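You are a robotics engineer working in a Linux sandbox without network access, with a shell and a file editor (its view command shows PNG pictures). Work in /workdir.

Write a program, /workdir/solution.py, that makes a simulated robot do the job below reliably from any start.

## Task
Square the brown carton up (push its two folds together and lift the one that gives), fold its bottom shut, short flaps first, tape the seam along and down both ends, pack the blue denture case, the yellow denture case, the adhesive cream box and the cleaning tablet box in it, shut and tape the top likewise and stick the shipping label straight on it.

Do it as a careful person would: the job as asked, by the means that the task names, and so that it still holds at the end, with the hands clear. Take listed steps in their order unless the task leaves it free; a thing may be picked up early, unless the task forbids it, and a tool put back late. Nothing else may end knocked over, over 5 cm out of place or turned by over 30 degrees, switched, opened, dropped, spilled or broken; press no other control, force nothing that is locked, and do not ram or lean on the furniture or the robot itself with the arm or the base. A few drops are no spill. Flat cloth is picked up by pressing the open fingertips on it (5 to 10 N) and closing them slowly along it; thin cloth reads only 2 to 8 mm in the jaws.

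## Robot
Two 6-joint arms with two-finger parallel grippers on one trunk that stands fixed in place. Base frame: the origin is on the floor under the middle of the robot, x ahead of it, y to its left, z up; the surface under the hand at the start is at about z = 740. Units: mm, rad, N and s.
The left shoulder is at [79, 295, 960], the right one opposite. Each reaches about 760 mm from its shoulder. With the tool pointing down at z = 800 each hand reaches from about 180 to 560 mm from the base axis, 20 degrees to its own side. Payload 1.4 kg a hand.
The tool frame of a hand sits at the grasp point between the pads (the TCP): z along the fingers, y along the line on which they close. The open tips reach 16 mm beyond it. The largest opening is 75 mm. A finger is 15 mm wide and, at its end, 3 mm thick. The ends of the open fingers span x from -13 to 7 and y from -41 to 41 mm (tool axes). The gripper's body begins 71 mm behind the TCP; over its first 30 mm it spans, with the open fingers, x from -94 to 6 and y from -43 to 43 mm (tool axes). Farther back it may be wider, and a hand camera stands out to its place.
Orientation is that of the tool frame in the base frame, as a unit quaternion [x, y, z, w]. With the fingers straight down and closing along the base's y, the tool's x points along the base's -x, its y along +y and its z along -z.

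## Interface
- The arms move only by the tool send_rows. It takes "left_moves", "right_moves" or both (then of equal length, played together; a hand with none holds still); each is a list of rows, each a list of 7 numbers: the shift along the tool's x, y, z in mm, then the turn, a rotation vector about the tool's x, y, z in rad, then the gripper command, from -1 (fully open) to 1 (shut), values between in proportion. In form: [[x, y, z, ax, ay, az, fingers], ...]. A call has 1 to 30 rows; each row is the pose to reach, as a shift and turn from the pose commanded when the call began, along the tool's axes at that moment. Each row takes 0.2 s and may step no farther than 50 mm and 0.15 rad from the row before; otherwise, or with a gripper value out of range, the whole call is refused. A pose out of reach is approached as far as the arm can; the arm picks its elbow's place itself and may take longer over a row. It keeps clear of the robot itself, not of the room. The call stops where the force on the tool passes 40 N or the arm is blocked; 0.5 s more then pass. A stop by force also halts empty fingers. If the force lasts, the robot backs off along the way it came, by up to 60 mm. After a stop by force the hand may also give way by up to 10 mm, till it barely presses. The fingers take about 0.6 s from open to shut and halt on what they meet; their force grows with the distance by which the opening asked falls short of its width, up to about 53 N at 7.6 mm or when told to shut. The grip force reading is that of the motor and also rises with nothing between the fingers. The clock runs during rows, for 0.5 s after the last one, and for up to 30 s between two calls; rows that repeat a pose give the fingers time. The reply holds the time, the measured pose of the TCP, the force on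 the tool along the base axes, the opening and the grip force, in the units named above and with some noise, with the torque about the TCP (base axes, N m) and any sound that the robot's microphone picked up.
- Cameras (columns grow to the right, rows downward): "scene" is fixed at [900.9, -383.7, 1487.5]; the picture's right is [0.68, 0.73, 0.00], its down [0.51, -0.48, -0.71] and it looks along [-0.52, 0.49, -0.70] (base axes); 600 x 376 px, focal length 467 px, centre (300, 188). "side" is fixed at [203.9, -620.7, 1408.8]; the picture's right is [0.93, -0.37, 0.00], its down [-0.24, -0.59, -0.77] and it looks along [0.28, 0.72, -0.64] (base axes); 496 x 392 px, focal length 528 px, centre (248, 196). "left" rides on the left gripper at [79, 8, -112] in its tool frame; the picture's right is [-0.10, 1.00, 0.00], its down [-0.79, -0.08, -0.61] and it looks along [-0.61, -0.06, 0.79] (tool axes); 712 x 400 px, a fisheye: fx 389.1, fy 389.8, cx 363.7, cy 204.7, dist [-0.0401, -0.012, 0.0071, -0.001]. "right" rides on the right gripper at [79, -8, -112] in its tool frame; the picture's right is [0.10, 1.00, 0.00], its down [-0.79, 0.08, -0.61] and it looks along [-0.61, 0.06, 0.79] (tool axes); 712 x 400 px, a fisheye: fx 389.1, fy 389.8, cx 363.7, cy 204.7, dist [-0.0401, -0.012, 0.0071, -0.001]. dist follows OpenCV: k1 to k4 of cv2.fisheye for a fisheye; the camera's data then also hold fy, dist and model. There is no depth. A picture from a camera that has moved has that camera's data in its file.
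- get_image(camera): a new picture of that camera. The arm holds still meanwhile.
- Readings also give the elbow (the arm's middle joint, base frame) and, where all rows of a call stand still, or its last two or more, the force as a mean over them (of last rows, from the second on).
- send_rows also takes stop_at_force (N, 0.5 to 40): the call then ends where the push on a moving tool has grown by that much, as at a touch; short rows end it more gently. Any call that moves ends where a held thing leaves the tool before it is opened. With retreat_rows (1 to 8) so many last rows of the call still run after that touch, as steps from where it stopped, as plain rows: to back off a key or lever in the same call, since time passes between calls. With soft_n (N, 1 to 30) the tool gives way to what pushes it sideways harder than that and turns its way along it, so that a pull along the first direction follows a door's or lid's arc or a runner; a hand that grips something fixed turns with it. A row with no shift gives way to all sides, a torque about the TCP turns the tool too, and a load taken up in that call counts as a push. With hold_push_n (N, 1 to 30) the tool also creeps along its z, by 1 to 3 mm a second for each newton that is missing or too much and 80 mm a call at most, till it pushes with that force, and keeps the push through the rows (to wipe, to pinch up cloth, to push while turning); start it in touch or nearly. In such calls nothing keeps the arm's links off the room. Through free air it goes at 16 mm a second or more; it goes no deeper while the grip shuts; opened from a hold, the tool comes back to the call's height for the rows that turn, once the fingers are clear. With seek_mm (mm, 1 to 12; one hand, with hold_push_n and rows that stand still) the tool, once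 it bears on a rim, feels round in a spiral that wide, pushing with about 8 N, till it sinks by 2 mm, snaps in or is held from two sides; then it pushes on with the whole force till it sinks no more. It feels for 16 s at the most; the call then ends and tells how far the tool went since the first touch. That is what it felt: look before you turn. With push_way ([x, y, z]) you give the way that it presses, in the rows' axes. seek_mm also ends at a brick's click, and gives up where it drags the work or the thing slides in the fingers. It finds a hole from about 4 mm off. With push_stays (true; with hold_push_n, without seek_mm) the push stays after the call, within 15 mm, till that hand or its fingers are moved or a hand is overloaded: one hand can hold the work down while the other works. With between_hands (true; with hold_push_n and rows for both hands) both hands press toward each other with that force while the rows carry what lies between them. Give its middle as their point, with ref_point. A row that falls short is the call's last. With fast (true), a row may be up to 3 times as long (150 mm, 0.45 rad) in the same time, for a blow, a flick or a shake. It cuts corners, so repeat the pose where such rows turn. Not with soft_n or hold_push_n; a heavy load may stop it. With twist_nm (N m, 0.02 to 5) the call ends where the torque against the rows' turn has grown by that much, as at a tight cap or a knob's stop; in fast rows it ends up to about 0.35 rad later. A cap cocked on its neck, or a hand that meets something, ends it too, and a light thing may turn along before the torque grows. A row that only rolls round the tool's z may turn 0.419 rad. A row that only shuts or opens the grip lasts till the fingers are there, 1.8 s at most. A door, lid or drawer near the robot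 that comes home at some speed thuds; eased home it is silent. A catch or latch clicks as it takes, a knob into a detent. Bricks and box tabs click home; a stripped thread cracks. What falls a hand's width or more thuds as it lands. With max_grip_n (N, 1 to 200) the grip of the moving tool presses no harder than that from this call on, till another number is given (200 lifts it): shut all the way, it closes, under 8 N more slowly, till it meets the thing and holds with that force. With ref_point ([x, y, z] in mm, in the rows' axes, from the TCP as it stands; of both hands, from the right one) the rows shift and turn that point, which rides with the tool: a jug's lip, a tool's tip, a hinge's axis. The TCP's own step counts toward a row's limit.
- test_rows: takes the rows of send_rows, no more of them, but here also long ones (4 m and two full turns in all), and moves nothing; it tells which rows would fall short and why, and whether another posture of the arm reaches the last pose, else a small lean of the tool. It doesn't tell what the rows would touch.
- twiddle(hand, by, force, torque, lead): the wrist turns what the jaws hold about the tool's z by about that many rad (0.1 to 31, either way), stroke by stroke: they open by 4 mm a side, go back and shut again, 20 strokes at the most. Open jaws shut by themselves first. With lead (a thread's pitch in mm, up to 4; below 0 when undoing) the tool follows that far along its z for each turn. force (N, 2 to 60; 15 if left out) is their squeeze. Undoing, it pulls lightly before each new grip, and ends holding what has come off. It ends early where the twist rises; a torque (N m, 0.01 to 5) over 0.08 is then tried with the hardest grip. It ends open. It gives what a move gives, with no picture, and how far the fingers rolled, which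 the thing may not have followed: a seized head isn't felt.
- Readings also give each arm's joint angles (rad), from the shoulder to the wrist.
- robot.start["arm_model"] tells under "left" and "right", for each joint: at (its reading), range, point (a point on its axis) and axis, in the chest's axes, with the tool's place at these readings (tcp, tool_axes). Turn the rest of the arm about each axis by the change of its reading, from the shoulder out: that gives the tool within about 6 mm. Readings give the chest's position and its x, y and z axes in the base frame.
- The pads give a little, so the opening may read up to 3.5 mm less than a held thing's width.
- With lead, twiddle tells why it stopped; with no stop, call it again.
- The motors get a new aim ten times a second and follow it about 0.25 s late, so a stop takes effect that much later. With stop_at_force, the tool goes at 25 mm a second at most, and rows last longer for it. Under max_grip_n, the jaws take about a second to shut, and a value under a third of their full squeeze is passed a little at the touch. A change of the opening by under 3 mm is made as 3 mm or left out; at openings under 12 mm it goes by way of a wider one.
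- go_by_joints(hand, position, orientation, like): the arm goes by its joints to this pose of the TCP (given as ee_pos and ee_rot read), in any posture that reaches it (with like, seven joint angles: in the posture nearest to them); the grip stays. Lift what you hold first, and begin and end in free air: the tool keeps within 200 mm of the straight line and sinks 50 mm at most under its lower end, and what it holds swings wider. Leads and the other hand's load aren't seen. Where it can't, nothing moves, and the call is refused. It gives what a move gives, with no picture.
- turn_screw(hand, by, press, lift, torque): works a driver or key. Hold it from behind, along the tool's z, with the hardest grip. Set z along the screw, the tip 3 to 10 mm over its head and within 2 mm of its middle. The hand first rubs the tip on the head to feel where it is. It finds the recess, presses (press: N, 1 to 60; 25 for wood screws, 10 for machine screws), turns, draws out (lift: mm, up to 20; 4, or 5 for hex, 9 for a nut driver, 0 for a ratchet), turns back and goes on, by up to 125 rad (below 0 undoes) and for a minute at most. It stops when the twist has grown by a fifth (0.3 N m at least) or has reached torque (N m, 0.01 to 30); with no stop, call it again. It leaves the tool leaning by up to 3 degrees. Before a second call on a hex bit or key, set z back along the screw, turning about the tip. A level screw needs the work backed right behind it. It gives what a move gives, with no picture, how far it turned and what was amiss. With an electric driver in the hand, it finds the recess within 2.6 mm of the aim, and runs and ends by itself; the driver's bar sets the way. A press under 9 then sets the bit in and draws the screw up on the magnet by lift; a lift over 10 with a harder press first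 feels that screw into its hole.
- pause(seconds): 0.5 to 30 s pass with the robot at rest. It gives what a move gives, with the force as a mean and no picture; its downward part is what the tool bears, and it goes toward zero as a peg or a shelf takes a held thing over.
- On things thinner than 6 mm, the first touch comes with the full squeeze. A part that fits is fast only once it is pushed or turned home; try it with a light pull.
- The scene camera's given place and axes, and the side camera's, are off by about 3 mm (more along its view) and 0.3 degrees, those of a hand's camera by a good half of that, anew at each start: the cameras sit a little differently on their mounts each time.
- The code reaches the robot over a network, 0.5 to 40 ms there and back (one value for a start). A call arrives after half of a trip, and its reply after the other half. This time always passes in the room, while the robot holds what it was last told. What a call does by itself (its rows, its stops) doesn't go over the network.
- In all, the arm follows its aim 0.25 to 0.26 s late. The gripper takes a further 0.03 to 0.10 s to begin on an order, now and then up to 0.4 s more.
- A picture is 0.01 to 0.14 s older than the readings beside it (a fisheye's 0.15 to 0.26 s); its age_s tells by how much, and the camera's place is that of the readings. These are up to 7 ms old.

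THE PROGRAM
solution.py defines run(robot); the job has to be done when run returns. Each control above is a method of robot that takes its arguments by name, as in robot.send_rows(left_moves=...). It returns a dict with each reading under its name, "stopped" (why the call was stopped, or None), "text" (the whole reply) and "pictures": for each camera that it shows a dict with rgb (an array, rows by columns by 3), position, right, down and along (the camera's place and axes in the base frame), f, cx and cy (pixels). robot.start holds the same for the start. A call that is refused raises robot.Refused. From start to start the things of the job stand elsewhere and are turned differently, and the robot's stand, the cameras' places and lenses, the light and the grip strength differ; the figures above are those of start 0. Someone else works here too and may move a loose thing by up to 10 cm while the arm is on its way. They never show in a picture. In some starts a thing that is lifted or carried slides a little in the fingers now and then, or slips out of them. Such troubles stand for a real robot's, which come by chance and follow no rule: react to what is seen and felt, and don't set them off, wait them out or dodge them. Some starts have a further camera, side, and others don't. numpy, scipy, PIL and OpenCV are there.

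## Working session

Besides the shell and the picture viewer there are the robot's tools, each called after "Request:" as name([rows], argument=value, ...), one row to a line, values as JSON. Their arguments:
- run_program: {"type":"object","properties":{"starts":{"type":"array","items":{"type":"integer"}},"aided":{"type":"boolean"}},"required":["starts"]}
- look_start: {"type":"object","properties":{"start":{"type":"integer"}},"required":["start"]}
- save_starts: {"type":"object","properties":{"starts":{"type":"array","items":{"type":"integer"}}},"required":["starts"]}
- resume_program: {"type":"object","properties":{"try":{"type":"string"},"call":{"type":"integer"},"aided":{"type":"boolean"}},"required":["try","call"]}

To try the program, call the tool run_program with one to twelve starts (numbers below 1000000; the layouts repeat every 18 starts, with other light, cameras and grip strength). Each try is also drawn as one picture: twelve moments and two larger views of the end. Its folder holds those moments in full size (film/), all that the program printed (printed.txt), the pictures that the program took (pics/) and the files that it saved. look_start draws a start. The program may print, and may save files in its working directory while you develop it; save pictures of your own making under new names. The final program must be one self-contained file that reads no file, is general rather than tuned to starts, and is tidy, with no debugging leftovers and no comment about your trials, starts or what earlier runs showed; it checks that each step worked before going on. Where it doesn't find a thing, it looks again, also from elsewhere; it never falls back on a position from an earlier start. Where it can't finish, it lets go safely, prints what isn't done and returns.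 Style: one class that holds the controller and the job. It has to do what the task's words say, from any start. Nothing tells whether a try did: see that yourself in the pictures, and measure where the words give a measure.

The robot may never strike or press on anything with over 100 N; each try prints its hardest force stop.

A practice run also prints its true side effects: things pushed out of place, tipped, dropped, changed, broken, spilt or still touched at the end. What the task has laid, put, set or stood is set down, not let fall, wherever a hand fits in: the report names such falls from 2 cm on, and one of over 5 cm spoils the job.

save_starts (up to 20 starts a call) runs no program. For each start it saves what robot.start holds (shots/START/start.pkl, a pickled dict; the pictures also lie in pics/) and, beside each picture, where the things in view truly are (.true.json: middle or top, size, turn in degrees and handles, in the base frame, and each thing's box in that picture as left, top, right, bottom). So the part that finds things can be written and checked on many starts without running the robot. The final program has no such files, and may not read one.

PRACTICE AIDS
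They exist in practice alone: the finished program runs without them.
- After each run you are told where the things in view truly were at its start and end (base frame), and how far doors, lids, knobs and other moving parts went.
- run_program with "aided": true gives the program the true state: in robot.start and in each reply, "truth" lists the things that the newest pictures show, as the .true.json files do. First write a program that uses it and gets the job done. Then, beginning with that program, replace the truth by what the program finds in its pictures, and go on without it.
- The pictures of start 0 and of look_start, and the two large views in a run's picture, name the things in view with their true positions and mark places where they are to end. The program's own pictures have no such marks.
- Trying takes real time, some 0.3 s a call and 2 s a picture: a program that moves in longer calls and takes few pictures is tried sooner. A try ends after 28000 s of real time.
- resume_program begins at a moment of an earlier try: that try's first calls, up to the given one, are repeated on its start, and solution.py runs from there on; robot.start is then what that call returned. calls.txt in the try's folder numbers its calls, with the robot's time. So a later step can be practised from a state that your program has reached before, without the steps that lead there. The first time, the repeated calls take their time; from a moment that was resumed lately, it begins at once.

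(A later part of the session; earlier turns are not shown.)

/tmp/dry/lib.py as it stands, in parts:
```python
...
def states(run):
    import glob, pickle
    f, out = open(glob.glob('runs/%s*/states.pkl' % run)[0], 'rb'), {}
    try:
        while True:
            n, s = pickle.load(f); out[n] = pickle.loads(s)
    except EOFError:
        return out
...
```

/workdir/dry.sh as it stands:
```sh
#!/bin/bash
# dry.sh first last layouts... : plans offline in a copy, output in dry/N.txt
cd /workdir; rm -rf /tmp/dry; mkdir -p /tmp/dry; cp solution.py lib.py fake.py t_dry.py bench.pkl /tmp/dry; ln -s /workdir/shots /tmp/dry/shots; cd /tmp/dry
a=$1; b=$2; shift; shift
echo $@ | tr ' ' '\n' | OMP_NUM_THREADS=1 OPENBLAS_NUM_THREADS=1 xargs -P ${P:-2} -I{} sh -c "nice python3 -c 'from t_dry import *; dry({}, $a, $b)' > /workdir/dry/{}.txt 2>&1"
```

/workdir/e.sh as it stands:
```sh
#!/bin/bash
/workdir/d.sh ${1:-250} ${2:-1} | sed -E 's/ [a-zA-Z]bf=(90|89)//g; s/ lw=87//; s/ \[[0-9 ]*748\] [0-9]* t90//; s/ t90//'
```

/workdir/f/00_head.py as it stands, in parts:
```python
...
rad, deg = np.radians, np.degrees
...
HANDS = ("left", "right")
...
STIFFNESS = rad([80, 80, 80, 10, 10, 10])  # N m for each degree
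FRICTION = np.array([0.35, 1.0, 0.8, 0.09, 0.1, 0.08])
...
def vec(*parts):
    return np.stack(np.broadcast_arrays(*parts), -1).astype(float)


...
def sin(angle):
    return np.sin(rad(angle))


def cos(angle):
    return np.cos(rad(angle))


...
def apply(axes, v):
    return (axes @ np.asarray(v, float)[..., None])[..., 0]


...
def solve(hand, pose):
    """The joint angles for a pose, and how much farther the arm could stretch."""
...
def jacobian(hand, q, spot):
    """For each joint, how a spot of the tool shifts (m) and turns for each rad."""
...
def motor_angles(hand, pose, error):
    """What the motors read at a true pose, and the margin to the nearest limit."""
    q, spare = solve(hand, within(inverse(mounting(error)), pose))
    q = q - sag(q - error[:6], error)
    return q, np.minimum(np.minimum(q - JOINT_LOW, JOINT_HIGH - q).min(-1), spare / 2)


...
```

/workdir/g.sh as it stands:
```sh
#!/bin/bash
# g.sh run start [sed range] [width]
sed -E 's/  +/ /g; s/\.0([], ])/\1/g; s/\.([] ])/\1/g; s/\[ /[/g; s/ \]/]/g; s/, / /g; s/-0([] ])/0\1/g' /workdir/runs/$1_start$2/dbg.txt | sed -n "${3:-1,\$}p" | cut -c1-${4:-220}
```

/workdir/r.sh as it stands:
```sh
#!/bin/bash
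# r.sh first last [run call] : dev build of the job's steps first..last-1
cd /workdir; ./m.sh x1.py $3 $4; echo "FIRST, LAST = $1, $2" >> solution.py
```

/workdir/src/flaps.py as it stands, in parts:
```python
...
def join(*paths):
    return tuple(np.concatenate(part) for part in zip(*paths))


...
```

View /workdir/runs/086_start24/film.png

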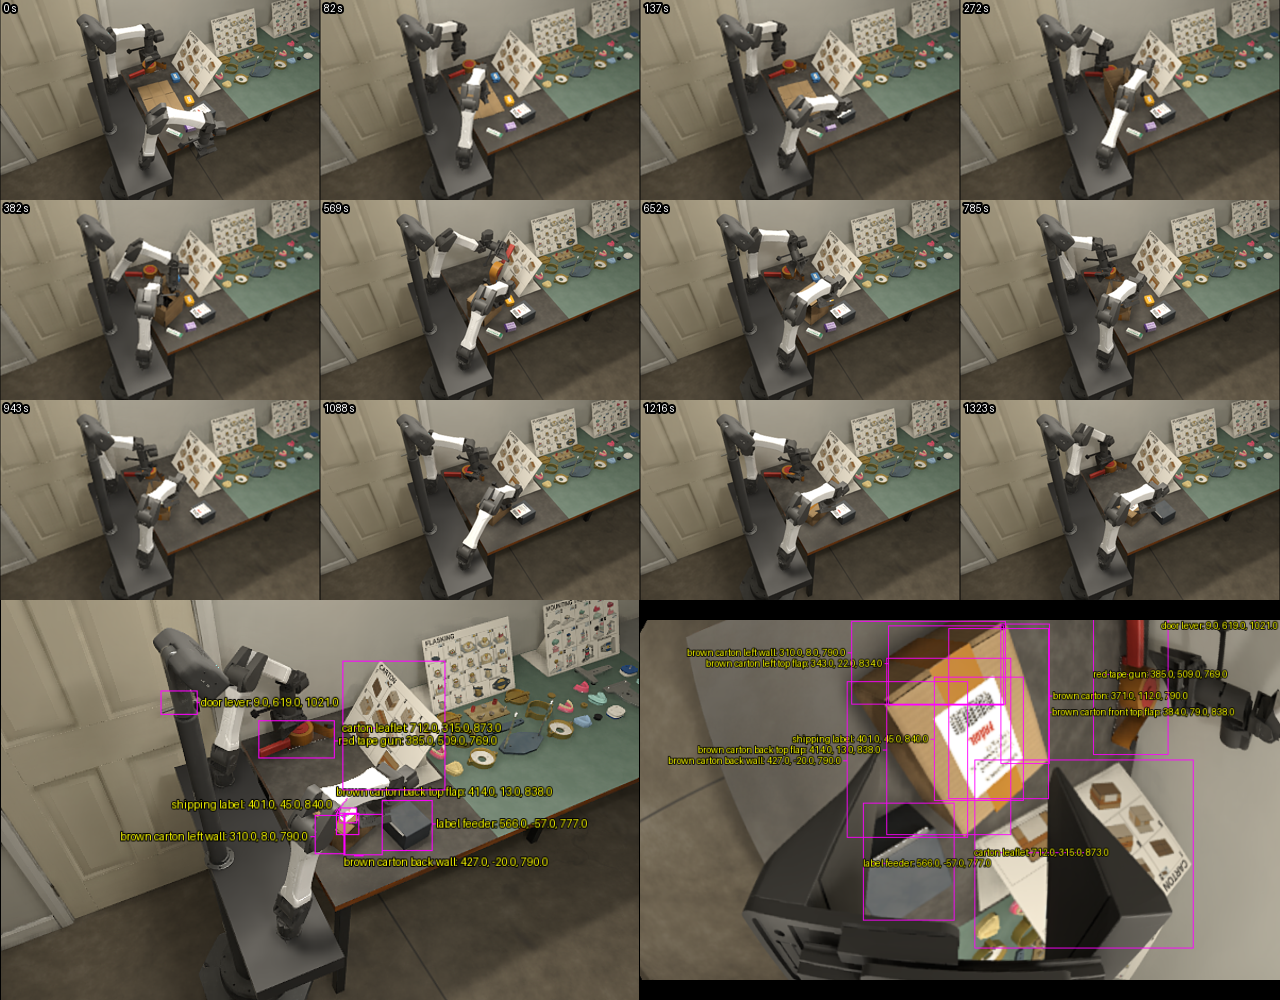

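```bash
cd /workdir; cp -r f src/f_086; for s in 19 23 24 26; do echo "-- $s"; ./g.sh 086 $s | grep -E "TAPED|TEXT|BLOCK|travel|held|watch|FAIL" | cut -c1-200; done
```

```text
-- 19
 held 160 [7.4 7 -6.4] q79 [-1.9 -5.4 28.3]
travel left -16 [39 55 55 57 58 41 22]
 held 343 [1.3 -2.8 0] q86 [-0.2 -5.7 0.4]
 held 348 [-2 0.2 -0.4] q16 [2.6 -5.3 2]
BLOCKED 411 28.0
rip416 TEXT 419 heard: snap
TAPED rr rrr rrrrrrr r True
 held 428 [0.6 -2.3 -0.7] q82 [0.4 -5.3 1.1]
TEXT 569 stopped in row 5 (left hand): the held thing left the tool; the commanded pose is now the measured one
TEXT 590 left hand out of reach approached as far as the arm can: row 20 (row 20: the arm would meet the other arm; short by 8 mm and 0.017 rad)
TEXT 592 left hand out of reach approached as far as the arm can: row 2 (row 2: the arm would meet the other arm; short by 8 mm and 0.017 rad)
STAGE 592 821s FAILED the left arm is stopped on its way
-- 23
 held 159 [8.6 2.4 0] q78 [-10.2 -5.2 -1]
 held 344 [1.5 -1.4 -0.7] q69 [-0.2 -4.2 0.9]
travel left -20 [9 48 35 40 35 33 30]
 held 349 [-1.1 -0.1 0] q22 [3.2 -3.8 2.4]
rip417 TEXT 420 heard: snap
TAPED rr rr rrrrrrrr rr True
 held 429 [0.4 -0.9 0] q69 [0.3 -4.4 0.5]
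TEXT 554 left hand out of reach approached as far as the arm can: row 19 (row 19: the arm would meet the other arm; short by 26 mm and 0.017 rad)
TEXT 556 left hand out of reach approached as far as the arm can: row 8 (row 8: the arm would meet the other arm; short by 18 mm and 0.035 rad)
STAGE 557 753s FAILED the left arm is stopped on its way
-- 24
 held 159 [7.5 2.1 -5.3] q75 [-8.4 -1 5.6]
watch left [390 24.9 -34.5 89.9] -15.7
 held 342 [6 -0.4 0] q71 [1.7 -0.5 0.8]
travel left -25 [10 44 45 30 31 28 29]
 held 347 [0 -0.1 0] q7 [1.3 -0.2 3.5]
TEXT 419 heard: snap
TAPED rr rrr rrrrrrrr rr True
 held 429 [0.4 0.6 -0.2] q73 [2.2 1.1 1.7]
TEXT 614 right hand out of reach approached as far as the arm can: row 15 (row 15: the arm would meet the other arm; short by 14 mm and 0.052 rad)
TEXT 618 right hand out of reach approached as far as the arm can: row 1 (row 1: the arm would meet the other arm; short by 15 mm and 0.052 rad)
BLOCKED 618 0.0
TEXT 619 right hand out of reach approached as far as the arm can: row 1 (row 1: the arm would meet the other arm; short by 9 mm and 0 rad)
TEXT 621 right hand out of reach approached as far as the arm can: row 3 (row 3: the arm would meet the other arm; short by 4 mm and 0 rad)
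TEXT 622 right hand out of reach approached as far as the arm can: row 27 (row 27: the arm would meet the other arm; short by 7 mm and 0 rad)
 held 778 [2.8 0 0.8] q67 [-0.2 1.2 0.6]
travel left -17 [11 56 57 41 40 38 30]
 held 783 [0.4 -0.3 0] q31 [2.3 -0.8 4.1]
TEXT 851 heard: rip snap rip
TEXT 854 heard: snap rip snap
TAPED rr rr rrrrrrrr rrr True
 held 863 [2.1 0 -0.4] q69 [0 1.8 1.4]
 held 977 [-1.6 1.2 -0.4] q82 [-1.2 2.2 1.7]
-- 26
 held 158 [8.4 3.5 0.2] q78 [-9.3 -2.3 -2]
 held 343 [1.3 -1.6 0] q66 [0 -3.2 1.6]
travel left -19 [12 54 53 43 39 35 28]
 held 348 [-0.4 -0.9 0.2] q12 [3.1 -5.3 3.2]
rip416 TEXT 419 heard: snap
TAPED rr rrr rrrrrrrr rr True
 held 428 [0.6 -2.5 0] q80 [-0.5 -2.6 1.8]
TEXT 546 stopped in row 5 (left hand): the held thing left the tool; the commanded pose is now the measured one
TEXT 567 left hand out of reach approached as far as the arm can: row 18 (row 18: the arm would meet the other arm; short by 15 mm and 0.017 rad)
TEXT 568 left hand out of reach approached as far as the arm can: row 1 (row 1: the arm would meet the other arm; short by 17 mm and 0.035 rad)
STAGE 568 777s FAILED the left arm is stopped on its way
```

```bash
cd /workdir; ./g.sh 086 24 '/STAGE .* blue/,/STAGE .* short/' 190 | grep -v "^TEXT\|^pair" | sed -E 's/ [a-zA-Z]bf=(90|89)//g; s/ flaps.*//' ; ./g.sh 086 24 | sed -E 's/ [a-zA-Z]+f=(90|89)//g' | grep -A14 "^rip[0-9 rip]*82[0-9] tape" | cut -c1-180 | head -24
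```

```text
STAGE 535 740s blue denture case
plan blue denture case left 9.9
 seen 538 blue d q79 [1 0.5 0]
543 at blue denture case btf=-15 Ftf=-15 lw=89 [-276 131 32] t90 |l [-8 2 3] e [0 2 -3] 0 F [0 0 1]
width 57.8 12.7
 shift [-0.5 0.7] q77
 seen 549 carton q77 [333 113 791] 58 err [1 -1 0] [0 0 0] shear 0.4 +0
555 down btf=-15 Ftf=-15 [332 113 748] 58 t90 |l [51 29 -1] e [0 2 1] 0 F [0 0 0]
 item [1.3 5.4 -4] 21
 seen 565 carton q78 [333 113 791] 58 err [1 -1 0] [0 0 -1] shear 0.4 +0
 inside [58 29 -26] [88 -188 -33] [-136 -212 -34] [-197 -119 -39] [0 0 0 0]
STAGE 565 785s yellow denture case
plan yellow denture case left 10.2
 seen 568 yellow q33 [0.2 -0.4 -0.6]
 seen 575 yellow q75 [0 -0.9 -0.6]
581 at yellow denture case btf=-15 [332 113 748] 58 t90 |l [-1 0 7] e [-1 0 1] 0 F [0 0 1]
width 57.8 11.9
 shift [-2.9 -1.5] q23
 seen 587 carton q23 [333 113 791] 58 err [1 0 0] [0 0 -1] shear 0.4 +0
593 down btf=-15 lw=89 [332 113 748] 58 t90 |l [-30 -26 -3] e [0 2 -1] 0 F [0 0 1]
 item [0.8 2.9 1] 17
 seen 603 carton q78 [333 113 791] 58 err [1 1 0] [0 0 0] shear 0.4 +0
 inside [57 26 -26] [-26 -30 -26] [-140 -211 -34] [-200 -118 -39] [0 5 0 0]
STAGE 603 850s cleaning tablet box
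plan cleaning tablet box right 10.0
 seen 606 cleani q96 [0.7 -1.2 -0.2]
611 at cleaning tablet box btf=-15 Ftf=-15 lw=89 [-70 185 33] t90 |r [-6 4 9] e [5 4 4] 1 F [0 0 -2]
width 44.1 11.8
 shift [-1 1.8] q70
 seen 617 carton q70 [333 113 791] 58 err [1 1 0] [0 0 0] shear 0.4 +0
BLOCKED 618 0.0
619 down btf=-15 Ftf=-15 lw=89 [332 113 748] 58 t90 |r [-56 15 174] e [0 0 0] 0 F [0 0 2]
 item [-22.1 -19.3 174] 11
 seen 630 carton q76 [333 113 791] 58 err [0 1 0] [0 0 0] shear 0.4 +0
 inside [57 27 -26] [-24 -36 -26] [-51 41 -21] [-199 -118 -39] [0 5 90 0]
STAGE 630 893s adhesive cream box
plan adhesive cream box right 11.9
 seen 633 adhesi q94 [0.6 0 -0.4]
638 at adhesive cream box btf=-15 Ftf=-15 lw=89 [333 112 748] 58 t90 |r [-1 0 0] e [-1 0 0] 0 F [0 0 0]
width 29 11.9
 shift [-1.7 1.5] q39
 seen 645 carton q39 [333 112 791] 58 err [0 1 0] [0 0 0] shear 0.4 +0
649 down btf=-15 Ftf=-15 lw=89 [333 112 748] 58 t90 |r [-16 -2 24] e [1 1 6] 0 F [0 0 0]
 item [0 1.4 7] 13
 seen 659 carton q75 [333 113 791] 58 err [1 -1 0] [0 0 0] shear 0.4 +0
 inside [58 28 -26] [-23 -35 -26] [-50 42 -21] [-11 1 9] [0 5 90 8]
STAGE 659 944s the short
```

```bash
cd /workdir; for s in 19 23 24 26; do echo "-- $s"; ./g.sh 086 $s | grep "seen.*carton" | sed -E 's/ seen ([0-9]+) carton (q[0-9]+) .*err (\[[^]]*\]) \[[^]]* (-?[0-9]+)\] shear ([^ ]*) ([^ ]*) flaps \[[^]]*\] (.*)/\1 \2 \3\4 s\6 \7/' | tr '\n' ';' | sed 's/\[0 0 0 0\]//g'; echo; done
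```

```text
-- 19
92 q100 [1 -3 0]0 s+0 ;99 q96 [3 -3 0]0 s+0 ;145 q94 [1 -3 0]0 s+0 ;192 q94 [1 -4 0]0 s+0 [-1 0 -1 -2];209 q95 [0 -5 0]0 s-1 [-1 0 2 -4];224 q94 [1 -4 0]1 s-1 [-1 -4 0 0];251 q92 [1 -4 0]0 s+1 [-1 0 -5 6];306 q92 [1 -4 1]0 s+0 [-7 0 -9 -2];328 q93 [1 -4 2]0 s+0 [0 4 0 10];352 q89 [0 -4 2]1 s-2 [0 4 0 10];406 q89 [1 -4 1]1 s+0 [-8 6 0 5];444 q93 [1 -4 1]1 s+0 [-10 6 -10 1];473 q94 [0 -4 0]0 s+0 ;501 q93 [1 -3 0]-1 s+0 ;518 q95 [1 -3 0]0 s+0 [0 0 -1 1];533 q94 [1 -3 0]-1 s+0 [0 1 -2 0];
-- 23
91 q100 [-1 -4 0]0 s+0 ;98 q96 [0 -4 0]0 s+0 ;144 q95 [-1 -3 0]0 s+0 ;191 q93 [0 -4 0]0 s+0 [-1 0 1 -1];210 q95 [1 -4 0]1 s+1 [1 0 0 1];225 q94 [1 -4 0]0 s+0 [1 0 0 0];252 q94 [2 -5 0]0 s+0 [9 -1 6 1];307 q92 [0 -4 1]0 s+0 [-1 3 -6 -1];329 q95 [1 -4 3]0 s+0 [0 -2 0 9];353 q90 [1 -5 3]0 s+2 [0 2 0 7];407 q90 [-1 -4 1]0 s+0 [0 2 0 2];445 q92 [0 -4 1]0 s+1 [0 6 0 -2];475 q93 [1 -3 0]0 s-1 ;503 q95 [0 -3 0]0 s+0 [0 0 90 0];520 q93 [2 -3 0]0 s+0 [2 0 -2 1];535 q90 [1 -4 0]0 s+0 [0 1 -1 0];
-- 24
91 q100 [1 0 0]0 s+0 ;98 q95 [1 -1 0]0 s+0 ;144 q96 [0 1 0]1 s+0 ;190 q95 [1 0 0]0 s+0 [-1 1 5 -1];208 q93 [1 -2 0]1 s-1 [0 -1 2 1];223 q94 [1 -2 0]0 s+0 [-1 0 1 1];250 q91 [0 -2 0]0 s+0 [-4 -2 -5 0];305 q88 [0 -1 1]0 s+1 [-7 3 -4 -3];327 q93 [1 -2 2]0 s+0 [0 0 0 4];351 q91 [2 -1 1]1 s+0 [0 -1 0 4];406 q91 [2 -2 1]1 s+0 [0 -1 0 -1];445 q94 [-1 -2 1]0 s+1 [-2 -1 0 1];475 q91 [1 -1 0]0 s+0 ;503 q94 [0 0 0]0 s+0 ;520 q92 [1 0 0]0 s+0 [2 1 1 0];535 q91 [1 0 0]0 s+0 [0 0 3 -1];549 q77 [1 -1 0]0 s+0 [0 0 3 -1];565 q78 [1 -1 0]-1 s+0 [0 -1 1 -2];587 q23 [1 0 0]-1 s+0 [0 -1 1 -2];603 q78 [1 1 0]0 s+0 [3 1 -3 -1];617 q70 [1 1 0]0 s+0 [3 1 -3 -1];630 q76 [0 1 0]0 s+0 [0 2 -2 -1];645 q39 [0 1 0]0 s+0 [0 2 -2 -1];659 q75 [1 -1 0]0 s+0 [0 1 0 -1];684 q82 [0 0 0]0 s+0 [-3 1 -4 -1];739 q92 [1 0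 1]0 s+0 [-6 1 -7 -1];762 q94 [1 0 2]0 s+0 [0 0 0 4];787 q91 [0 0 2]1 s+1 [0 0 0 4];841 q87 [1 -2 2]0 s+1 [0 2 0 0];880 q96 [0 -1 2]0 s+0 [0 2 0 3];960 q70 [0 0 2]0 s+0 ;
-- 26
90 q100 [1 -1 0]0 s+0 ;97 q95 [2 -1 0]1 s+0 ;143 q95 [0 -2 0]1 s+0 ;190 q93 [0 -2 0]0 s+0 [2 0 0 -2];209 q92 [1 -3 0]1 s+0 [0 -1 0 -2];224 q94 [1 -3 0]0 s+0 [-2 0 0 -1];251 q92 [1 -3 0]1 s+0 [-2 0 6 0];306 q92 [2 -3 1]1 s+1 [-2 0 -7 -2];328 q92 [-1 -1 2]1 s-2 [0 1 -2 10];352 q86 [0 -2 2]3 s-1 [0 3 -2 9];406 q89 [1 -3 1]0 s-1 [0 3 -2 4];444 q92 [0 -3 1]1 s-1 [-2 3 -5 2];473 q92 [0 -2 0]1 s+0 ;501 q95 [1 -2 0]1 s+0 [0 0 0 90];518 q91 [3 0 0]0 s+1 [3 -1 -3 1];533 q91 [0 -1 0]1 s-1 [1 0 -2 -2];
```

```bash
cd /workdir; cat > c.sh <<'EOF'
#!/bin/bash
# c.sh run start from to : dbg lines between two call numbers, short
./g.sh $1 $2 '1,$' 400 | awk -v a=$3 -v b=$4 '{ if (match($0, /^(rip[0-9]+ )*(STAGE |TEXT | seen | held |BLOCKED )?[0-9]+ /)) { s = substr($0, RSTART, RLENGTH); gsub(/rip[0-9]+ |[A-Za-z ]/, "", s); n = s + 0 } if (n >= a && n <= b) print }' | sed -E 's/ [a-zA-Z]+[fw]=(90|89)//g; s/ t90//; s/rip[0-9]+/r/g' | cut -c1-${5:-190}
EOF
chmod +x c.sh; ./c.sh 086 24 788 863; ./c.sh 086 19 400 420;  ./c.sh 086 19 533 590; ./c.sh 086 26 534 560
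```

```text
788 tape btf=85 [-1 -71 -1] |l [-134 -2 72] e [1 -2 2] 1 F [0 0 0]
791 tape btf=85 [-1 -71 -1] |l [-122 2 12] e [0 2 0] 0 F [0 -2 -1]
792 tape btf=85 [-1 -71 -1] |l [-113 1 11] e [-2 1 -1] 0 F [0 -1 -1]
r 793 tape btf=85 [-1 -71 -1] |l [-109 -1 10] e [1 -1 -2] 0 F [4 2 1]
r 796 tape btf=85 [-1 -71 -1] |l [-110 -1 42] e [0 -1 0] 1 F [5 -2 -2]
797 tape btf=85 [-1 -71 -1] |l [-114 1 40] e [-3 1 -2] 1 F [0 -2 -2]
798 tape btf=85 [-1 -71 -1] |l [-115 -4 51] e [3 -4 3] 1 F [0 -1 -2]
800 tape btf=85 [-1 -71 -1] |l [-112 1 74] e [0 1 1] 0 F [0 0 -1]
802 tape btf=85 [-1 -71 -1] |l [-86 3 70] e [0 3 -3] 1 F [0 0 0]
803 tape btf=85 [-1 -71 -1] |l [-83 -4 70] e [1 -4 6] 1 F [-1 2 1]
r 804 tape [-1 -71 -1] |l [-85 -2 66] e [-1 -2 3] 0 F [0 0 -5]
r 809 tape [-1 -71 -1] |l [-41 -2 65] e [-1 -2 2] 1 F [1 1 -6]
r r r r r r r r 832 tape [-1 -71 -1] |l [88 1 65] e [2 1 2] 1 F [1 -1 -6]
833 tape [-1 -71 -1] |l [83 2 69] e [-3 2 5] 1 F [0 -1 -1]
 seen 841 carton q87 [403 48 789] 23 err [1 -2 2] [0 0 0] shear 0.5 +1 flaps [90 90 90 90] [0 2 0 0]
842 tape [1 -69 -1] |l [96 -1 73] e [-1 -1 2] 1 F [0 0 0]
844 tape [1 -69 -1] |l [119 0 64] e [-2 0 0] 0 F [0 0 0]
845 tape [1 -69 -1] |l [122 -1 43] e [1 -1 3] 1 F [0 0 -1]
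r 846 tape [1 -69 -1] |l [112 1 24] e [1 1 -14] 2 F [0 1 0]
847 tape [1 -69 -1] |l [109 2 36] e [-1 2 -2] 1 F [-5 1 0]
r r 850 tape [1 -69 -1] |l [110 1 18] e [0 1 6] 0 F [-5 0 -3]
TEXT 851 heard: rip snap rip
TEXT 854 heard: snap rip snap
857 tape [1 -69 -1] |l [113 -1 13] e [1 -1 1] 0 F [-4 1 -2]
TAPED rr rr rrrrrrrr rrr True
 held 863 [2.1 0 -0.4] q69 [0 1.8 1.4]
 seen 406 carton q89 [415 12 858] 18 err [1 -4 1] [0 0 1] shear -0.8 +0 flaps [90 90 90 90] [-8 6 0 5]
407 tape btf=5 [416 12 901] -162 |l [99 0 72] e [2 0 1] 1 F [0 0 -1]
409 tape btf=4 [416 12 901] -162 |l [121 -1 65] e [0 -1 1] 0 F [-1 0 -1]
410 tape btf=4 [416 12 901] -162 |l [121 0 46] e [0 0 6] 0 F [0 0 -1]
BLOCKED 411 28.0
411 tape btf=4 [416 12 901] -162 |l [112 2 18] e [1 2 -20] 3 F [0 1 0]
r 412 tape btf=4 [416 13 901] -161 |l [109 2 23] e [-1 2 -15] 3 F [-4 1 0]
415 tape btf=4 [416 12 901] -161 |l [109 0 19] e [-1 0 7] 2 F [-4 1 0]
r TEXT 419 heard: snap
 seen 533 carton q94 [419 34 791] 39 err [1 -3 0] [0 0 -1] shear 0.8 +0 flaps [0 -16 1 -15] [0 1 -2 0]
STAGE 533 721s blue denture case
plan blue denture case left -13.6
fetch left 6.4
 seen 536 blue d q77 [1.2 -3.8 -1.1]
541 at blue denture case btf=-14 Ftf=-15 [-289 142 32] |l [-9 -1 3] e [-1 -1 2] 0 F [0 0 -1]
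width 62.6 11.7
549 down btf=-14 Ftf=-15 [-1 75 -1] |l [65 189 -27] e [-2 0 0] 1 F [0 1 3]
 item [0.7 4.9 -1.9] 7
 seen 559 blue d q80 [1.3 -3.2 1.4]
STAGE 559 761s blue denture case
plan blue denture case left 8.4
 seen 562 blue d q76 [1.1 -3.6 -0.5]
567 at blue denture case Ftf=-15 [419 34 748] 39 |l [-14 0 5] e [0 0 0] 0 F [0 0 1]
width 58 11.0
TEXT 569 stopped in row 5 (left hand): the held thing left the tool; the commanded pose is now the measured one
 seen 579 blue d q79 [1 -4.5 1.7]
STAGE 579 788s blue denture case
plan blue denture case left 8.4
 seen 582 blue d q76 [1.4 -4.2 -0.1]
587 at blue denture case Ftf=-15 [419 34 748] 39 |l [-16 0 3] e [-2 1 -2] 0 F [0 0 3]
width 58.6 8.2
TEXT 590 left hand out of reach approached as far as the arm can: row 20 (row 20: the arm would meet the other arm; short by 8 mm and 0.017 rad)
 seen 536 blue d q66 [9.4 -3.2 0.9]
plan blue denture case left 8.7
 seen 539 blue d q70 [9.5 -3.5 -1]
544 at blue denture case btf=-15 Ftf=-14 [-336 82 33] |l [11 3 2] e [0 2 -4] 0 F [-1 0 1]
width 58.3 14.2
TEXT 546 stopped in row 5 (left hand): the held thing left the tool; the commanded pose is now the measured one
 seen 556 blue d q80 [-0.1 -1.8 -0.1]
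STAGE 556 754s blue denture case
plan blue denture case left 9.3
 seen 559 blue d q70 [8.3 -3.9 0.5]
```

```bash
cd /workdir; cat > t_j.py <<'EOF'
from lib import *
run, a, z, hand = sys.argv[1], int(sys.argv[2]), int(sys.argv[3]), sys.argv[4]
St = states(run)
for n in range(a, z + 1):
    s = St[n]; q = deg(np.delete(s['was'][hand + '_joint angles'], 2)); c = solve(hand, s['sent'][hand])[0]; g = motor_angles(hand, s['goal'][hand], s['error'][hand])[0]
    print(n, '%.1f' % s['was']['time'], 'goal', g.round(), 'read-goal', q - g, 'cmd-read', c - q, 'bias', s['bias'][hand])
EOF
python3 t_j.py 086_start19 407 415 left; python3 t_j.py 086_start24 843 848 left
```

```text
407 562.4 goal [  6.  46.  66. -26.  25.  49.] read-goal [-0.2 -0.4 -0.  -0.1 -0.  -0.4] cmd-read [-0.2 -0.2 -2.  -0.6 -0.4  2.7] bias [-0.2  0.7 -0.6  0.6 -0.3 -0.4]
408 563.1 goal [  5.  51.  60. -25.  25.  51.] read-goal [-0.1 -0.1  0.7 -0.9 -0.1  0.1] cmd-read [-0.2 -0.2 -2.8  0.3 -0.3  2.7] bias [-0.2  0.9 -0.6  0.7 -0.3  0. ]
409 563.9 goal [  5.  57.  51. -22.  24.  53.] read-goal [-0.1 -0.  -0.1 -0.3  0.2  0.3] cmd-read [-0.3 -0.2 -2.6  0.6 -0.5  2.5] bias [-0.2  1.  -1.3  1.4 -0.2  0.1]
410 564.6 goal [  5.  58.  55. -27.  24.  53.] read-goal [-0.1  0.2 -1.6  1.2 -0.3  0.3] cmd-read [-0.3 -0.5 -0.3 -1.4 -0.1  2.3] bias [-0.2  1.  -1.3  1.7 -0.4 -0.1]
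411 565.4 goal [  5.  55.  60. -29.  24.  53.] read-goal [-0.3  2.2  0.3  0.7  1.  -0.3] cmd-read [ 0.2 -3.6 -0.9 -1.9 -0.4  2.8] bias [-0.3  0.8  0.   0.7 -0.1 -0.3]
412 566.3 goal [  5.  55.  61. -30.  24.  53.] read-goal [-0.1  1.6  0.5  0.5  0.5  0.4] cmd-read [ 1.3 -2.8 -0.4  2.2 -4.   6.6] bias [-0.3  0.8  0.   0.7 -0.1 -0.3]
413 567.0 goal [  5.  56.  62. -31.  24.  53.] read-goal [-0.1  1.2  0.1 -0.5  0.5  1.8] cmd-read [ 1.3 -2.  -0.4  3.2 -3.8  6.7] bias [-0.3  0.8  0.   0.7 -0.1 -0.3]
414 567.8 goal [  5.  56.  63. -33.  24.  53.] read-goal [-0.1  0.6 -0.5  0.7  0.5  2. ] cmd-read [ 1.2 -1.6  0.2  1.9 -3.8  7.3] bias [-0.3  0.8  0.   0.7 -0.1 -0.3]
415 568.5 goal [  5.  57.  63. -34.  24.  53.] read-goal [-0.1 -0.  -0.3  0.5  0.5  2.2] cmd-read [ 1.3 -0.9  0.   2.1 -3.9  6.8] bias [-0.3  0.8  0.   0.7 -0.1 -0.3]
843 1169.6 goal [  1.  51.  77. -39.  27.  51.] read-goal [-0.2  0.3 -0.2  0.2 -0.  -0.4] cmd-read [-0.1 -0.4 -1.1 -1.5 -0.5  3.2] bias [-0.2  1.   0.   0.  -0.2  0. ]
844 1170.5 goal [  0.  56.  71. -37.  26.  53.] read-goal [ 0.  -0.  -0.  -0.  -0.2  0.3] cmd-read [-0.3 -0.4 -1.2 -1.4 -0.3  3. ] bias [-0.1  0.8  0.2 -0.2 -0.2  0.4]
845 1171.3 goal [  0.  58.  71. -40.  26.  53.] read-goal [-0.1  0.1 -0.7 -0.5 -0.2  0.6] cmd-read [-0.3 -0.5  0.3 -1.7 -0.2  2.5] bias [-0.2  0.8  0.2 -0.2 -0.   0.3]
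846 1172.0 goal [  1.  56.  76. -43.  26.  53.] read-goal [-0.2  1.5  0.2 -0.   0.9 -0.2] cmd-read [ 0.1 -3.  -0.  -1.8 -0.3  3. ] bias [-0.3  0.7  0.7  0.1  0.1 -0.1]
847 1173.0 goal [  1.  56.  76. -43.  26.  53.] read-goal [-0.   0.1  0.4  0.  -0.1  0.5] cmd-read [ 1.4 -2.5  0.5  1.9 -4.3  6.8] bias [-0.  -0.6  0.6  0.1 -0.6  0.2]
848 1173.7 goal [  1.  57.  76. -44.  26.  53.] read-goal [-0.  -0.8  0.4 -0.1 -0.1  1.2] cmd-read [ 1.5 -0.7  0.4  1.9 -4.1  6.4] bias [-0.  -0.6  0.6  0.1 -0.6  0.2]
```

```bash
cd /workdir; cat > t_fr3.py <<'EOF'
from lib import *
def grav(q):
    lean, swing = q[1:4].sum(), q[4] - 90
    w = sin(lean) * (0.69 + 0.62 * cos(swing)); e = w + 4.5 * sin(q[1] + q[2] - 14)
    return vec(0, e + 7.2 * sin(q[1]), e, w, 0.62 * sin(swing) * cos(lean), 0)
np.set_printoptions(precision=2)
for run in ('086_start19', '086_start23', '086_start24', '086_start26'):
    St = states(run)
    for hand in HANDS:
        R = []
        for n in range(2, max(St)):
            s, p = St[n], St[n - 1]
            if s['push'][hand][0].any() or s['was'].get('stopped'): continue
            q = deg(np.delete(s['was'][hand + '_joint angles'], 2)); q0 = deg(np.delete(p['was'][hand + '_joint angles'], 2))
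            load = apply(jacobian(hand, q, s['weight'][hand][1])[..., :3], s['weight'][hand][0])
            R.append((STIFFNESS * (solve(hand, s['sent'][hand])[0] - q) - load, s['drag'][hand], grav(q) - load, q - q0))
        tau, d, g, dq = np.array(R).transpose(1, 0, 2); out = []
        for j in range(6):
            ok = (abs(d[:, j]) == 1) & (dq[:, j] * d[:, j] > 1)
            A = np.c_[d[ok, j], d[ok, j] * abs(g[ok, j]), g[ok, j]]; y = tau[ok, j]; w = np.ones(len(y))
            for _ in range(10):
                x = np.linalg.lstsq(A * w[:, None], y * w, rcond=None)[0]; r = y - A @ x; w = 1 / np.sqrt(1 + (r / (0.2 * FRICTION[j])) ** 2)
            out.append('%.2f %.2f %.2f (%.2f)' % (*x, np.median(abs(r))) if 0 < j < 5 else '%.2f' % x[0])
        print(run[-2:], hand[0], ' | '.join(out))
EOF
python3 t_fr3.py; ls dry
```

```text
19 l 0.39 | 0.17 0.12 0.01 (0.19) | -0.11 0.19 -0.05 (0.23) | 0.06 0.04 0.07 (0.04) | 0.06 0.05 -0.03 (0.02) | 0.06
19 r 0.44 | 0.54 0.09 -0.03 (0.22) | 0.75 -0.00 -0.02 (0.25) | 0.06 0.05 0.02 (0.04) | 0.05 0.23 0.03 (0.05) | 0.07
23 l 0.39 | 0.11 0.12 -0.04 (0.18) | -0.03 0.15 0.02 (0.20) | 0.06 0.03 0.08 (0.04) | 0.07 0.09 0.01 (0.02) | 0.06
23 r 0.30 | 0.65 0.05 -0.01 (0.20) | 0.62 0.04 0.02 (0.23) | 0.06 0.04 -0.02 (0.04) | 0.04 0.31 0.15 (0.05) | 0.07
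24 l 0.45 | 0.39 0.10 0.03 (0.27) | 0.38 0.05 0.05 (0.29) | 0.12 -0.03 -0.02 (0.06) | 0.04 0.16 -0.03 (0.03) | 0.05
24 r 0.27 | 0.52 0.08 -0.03 (0.22) | 0.52 0.07 0.01 (0.32) | 0.06 0.03 0.00 (0.05) | 0.06 0.19 0.02 (0.04) | 0.08
26 l 0.38 | 0.19 0.12 -0.04 (0.18) | 0.24 0.10 0.03 (0.22) | 0.06 0.03 0.05 (0.05) | 0.03 0.18 -0.07 (0.03) | 0.07
26 r 0.35 | 0.57 0.07 -0.01 (0.21) | 0.12 0.14 -0.02 (0.25) | 0.06 0.02 -0.01 (0.05) | 0.04 0.24 0.06 (0.05) | 0.09
0.txt
1.txt
10.txt
11.txt
12.txt
13.txt
14.txt
15.txt
16.txt
17.txt
2.txt
3.txt
4.txt
5.txt
6.txt
7.txt
8.txt
9.txt
```

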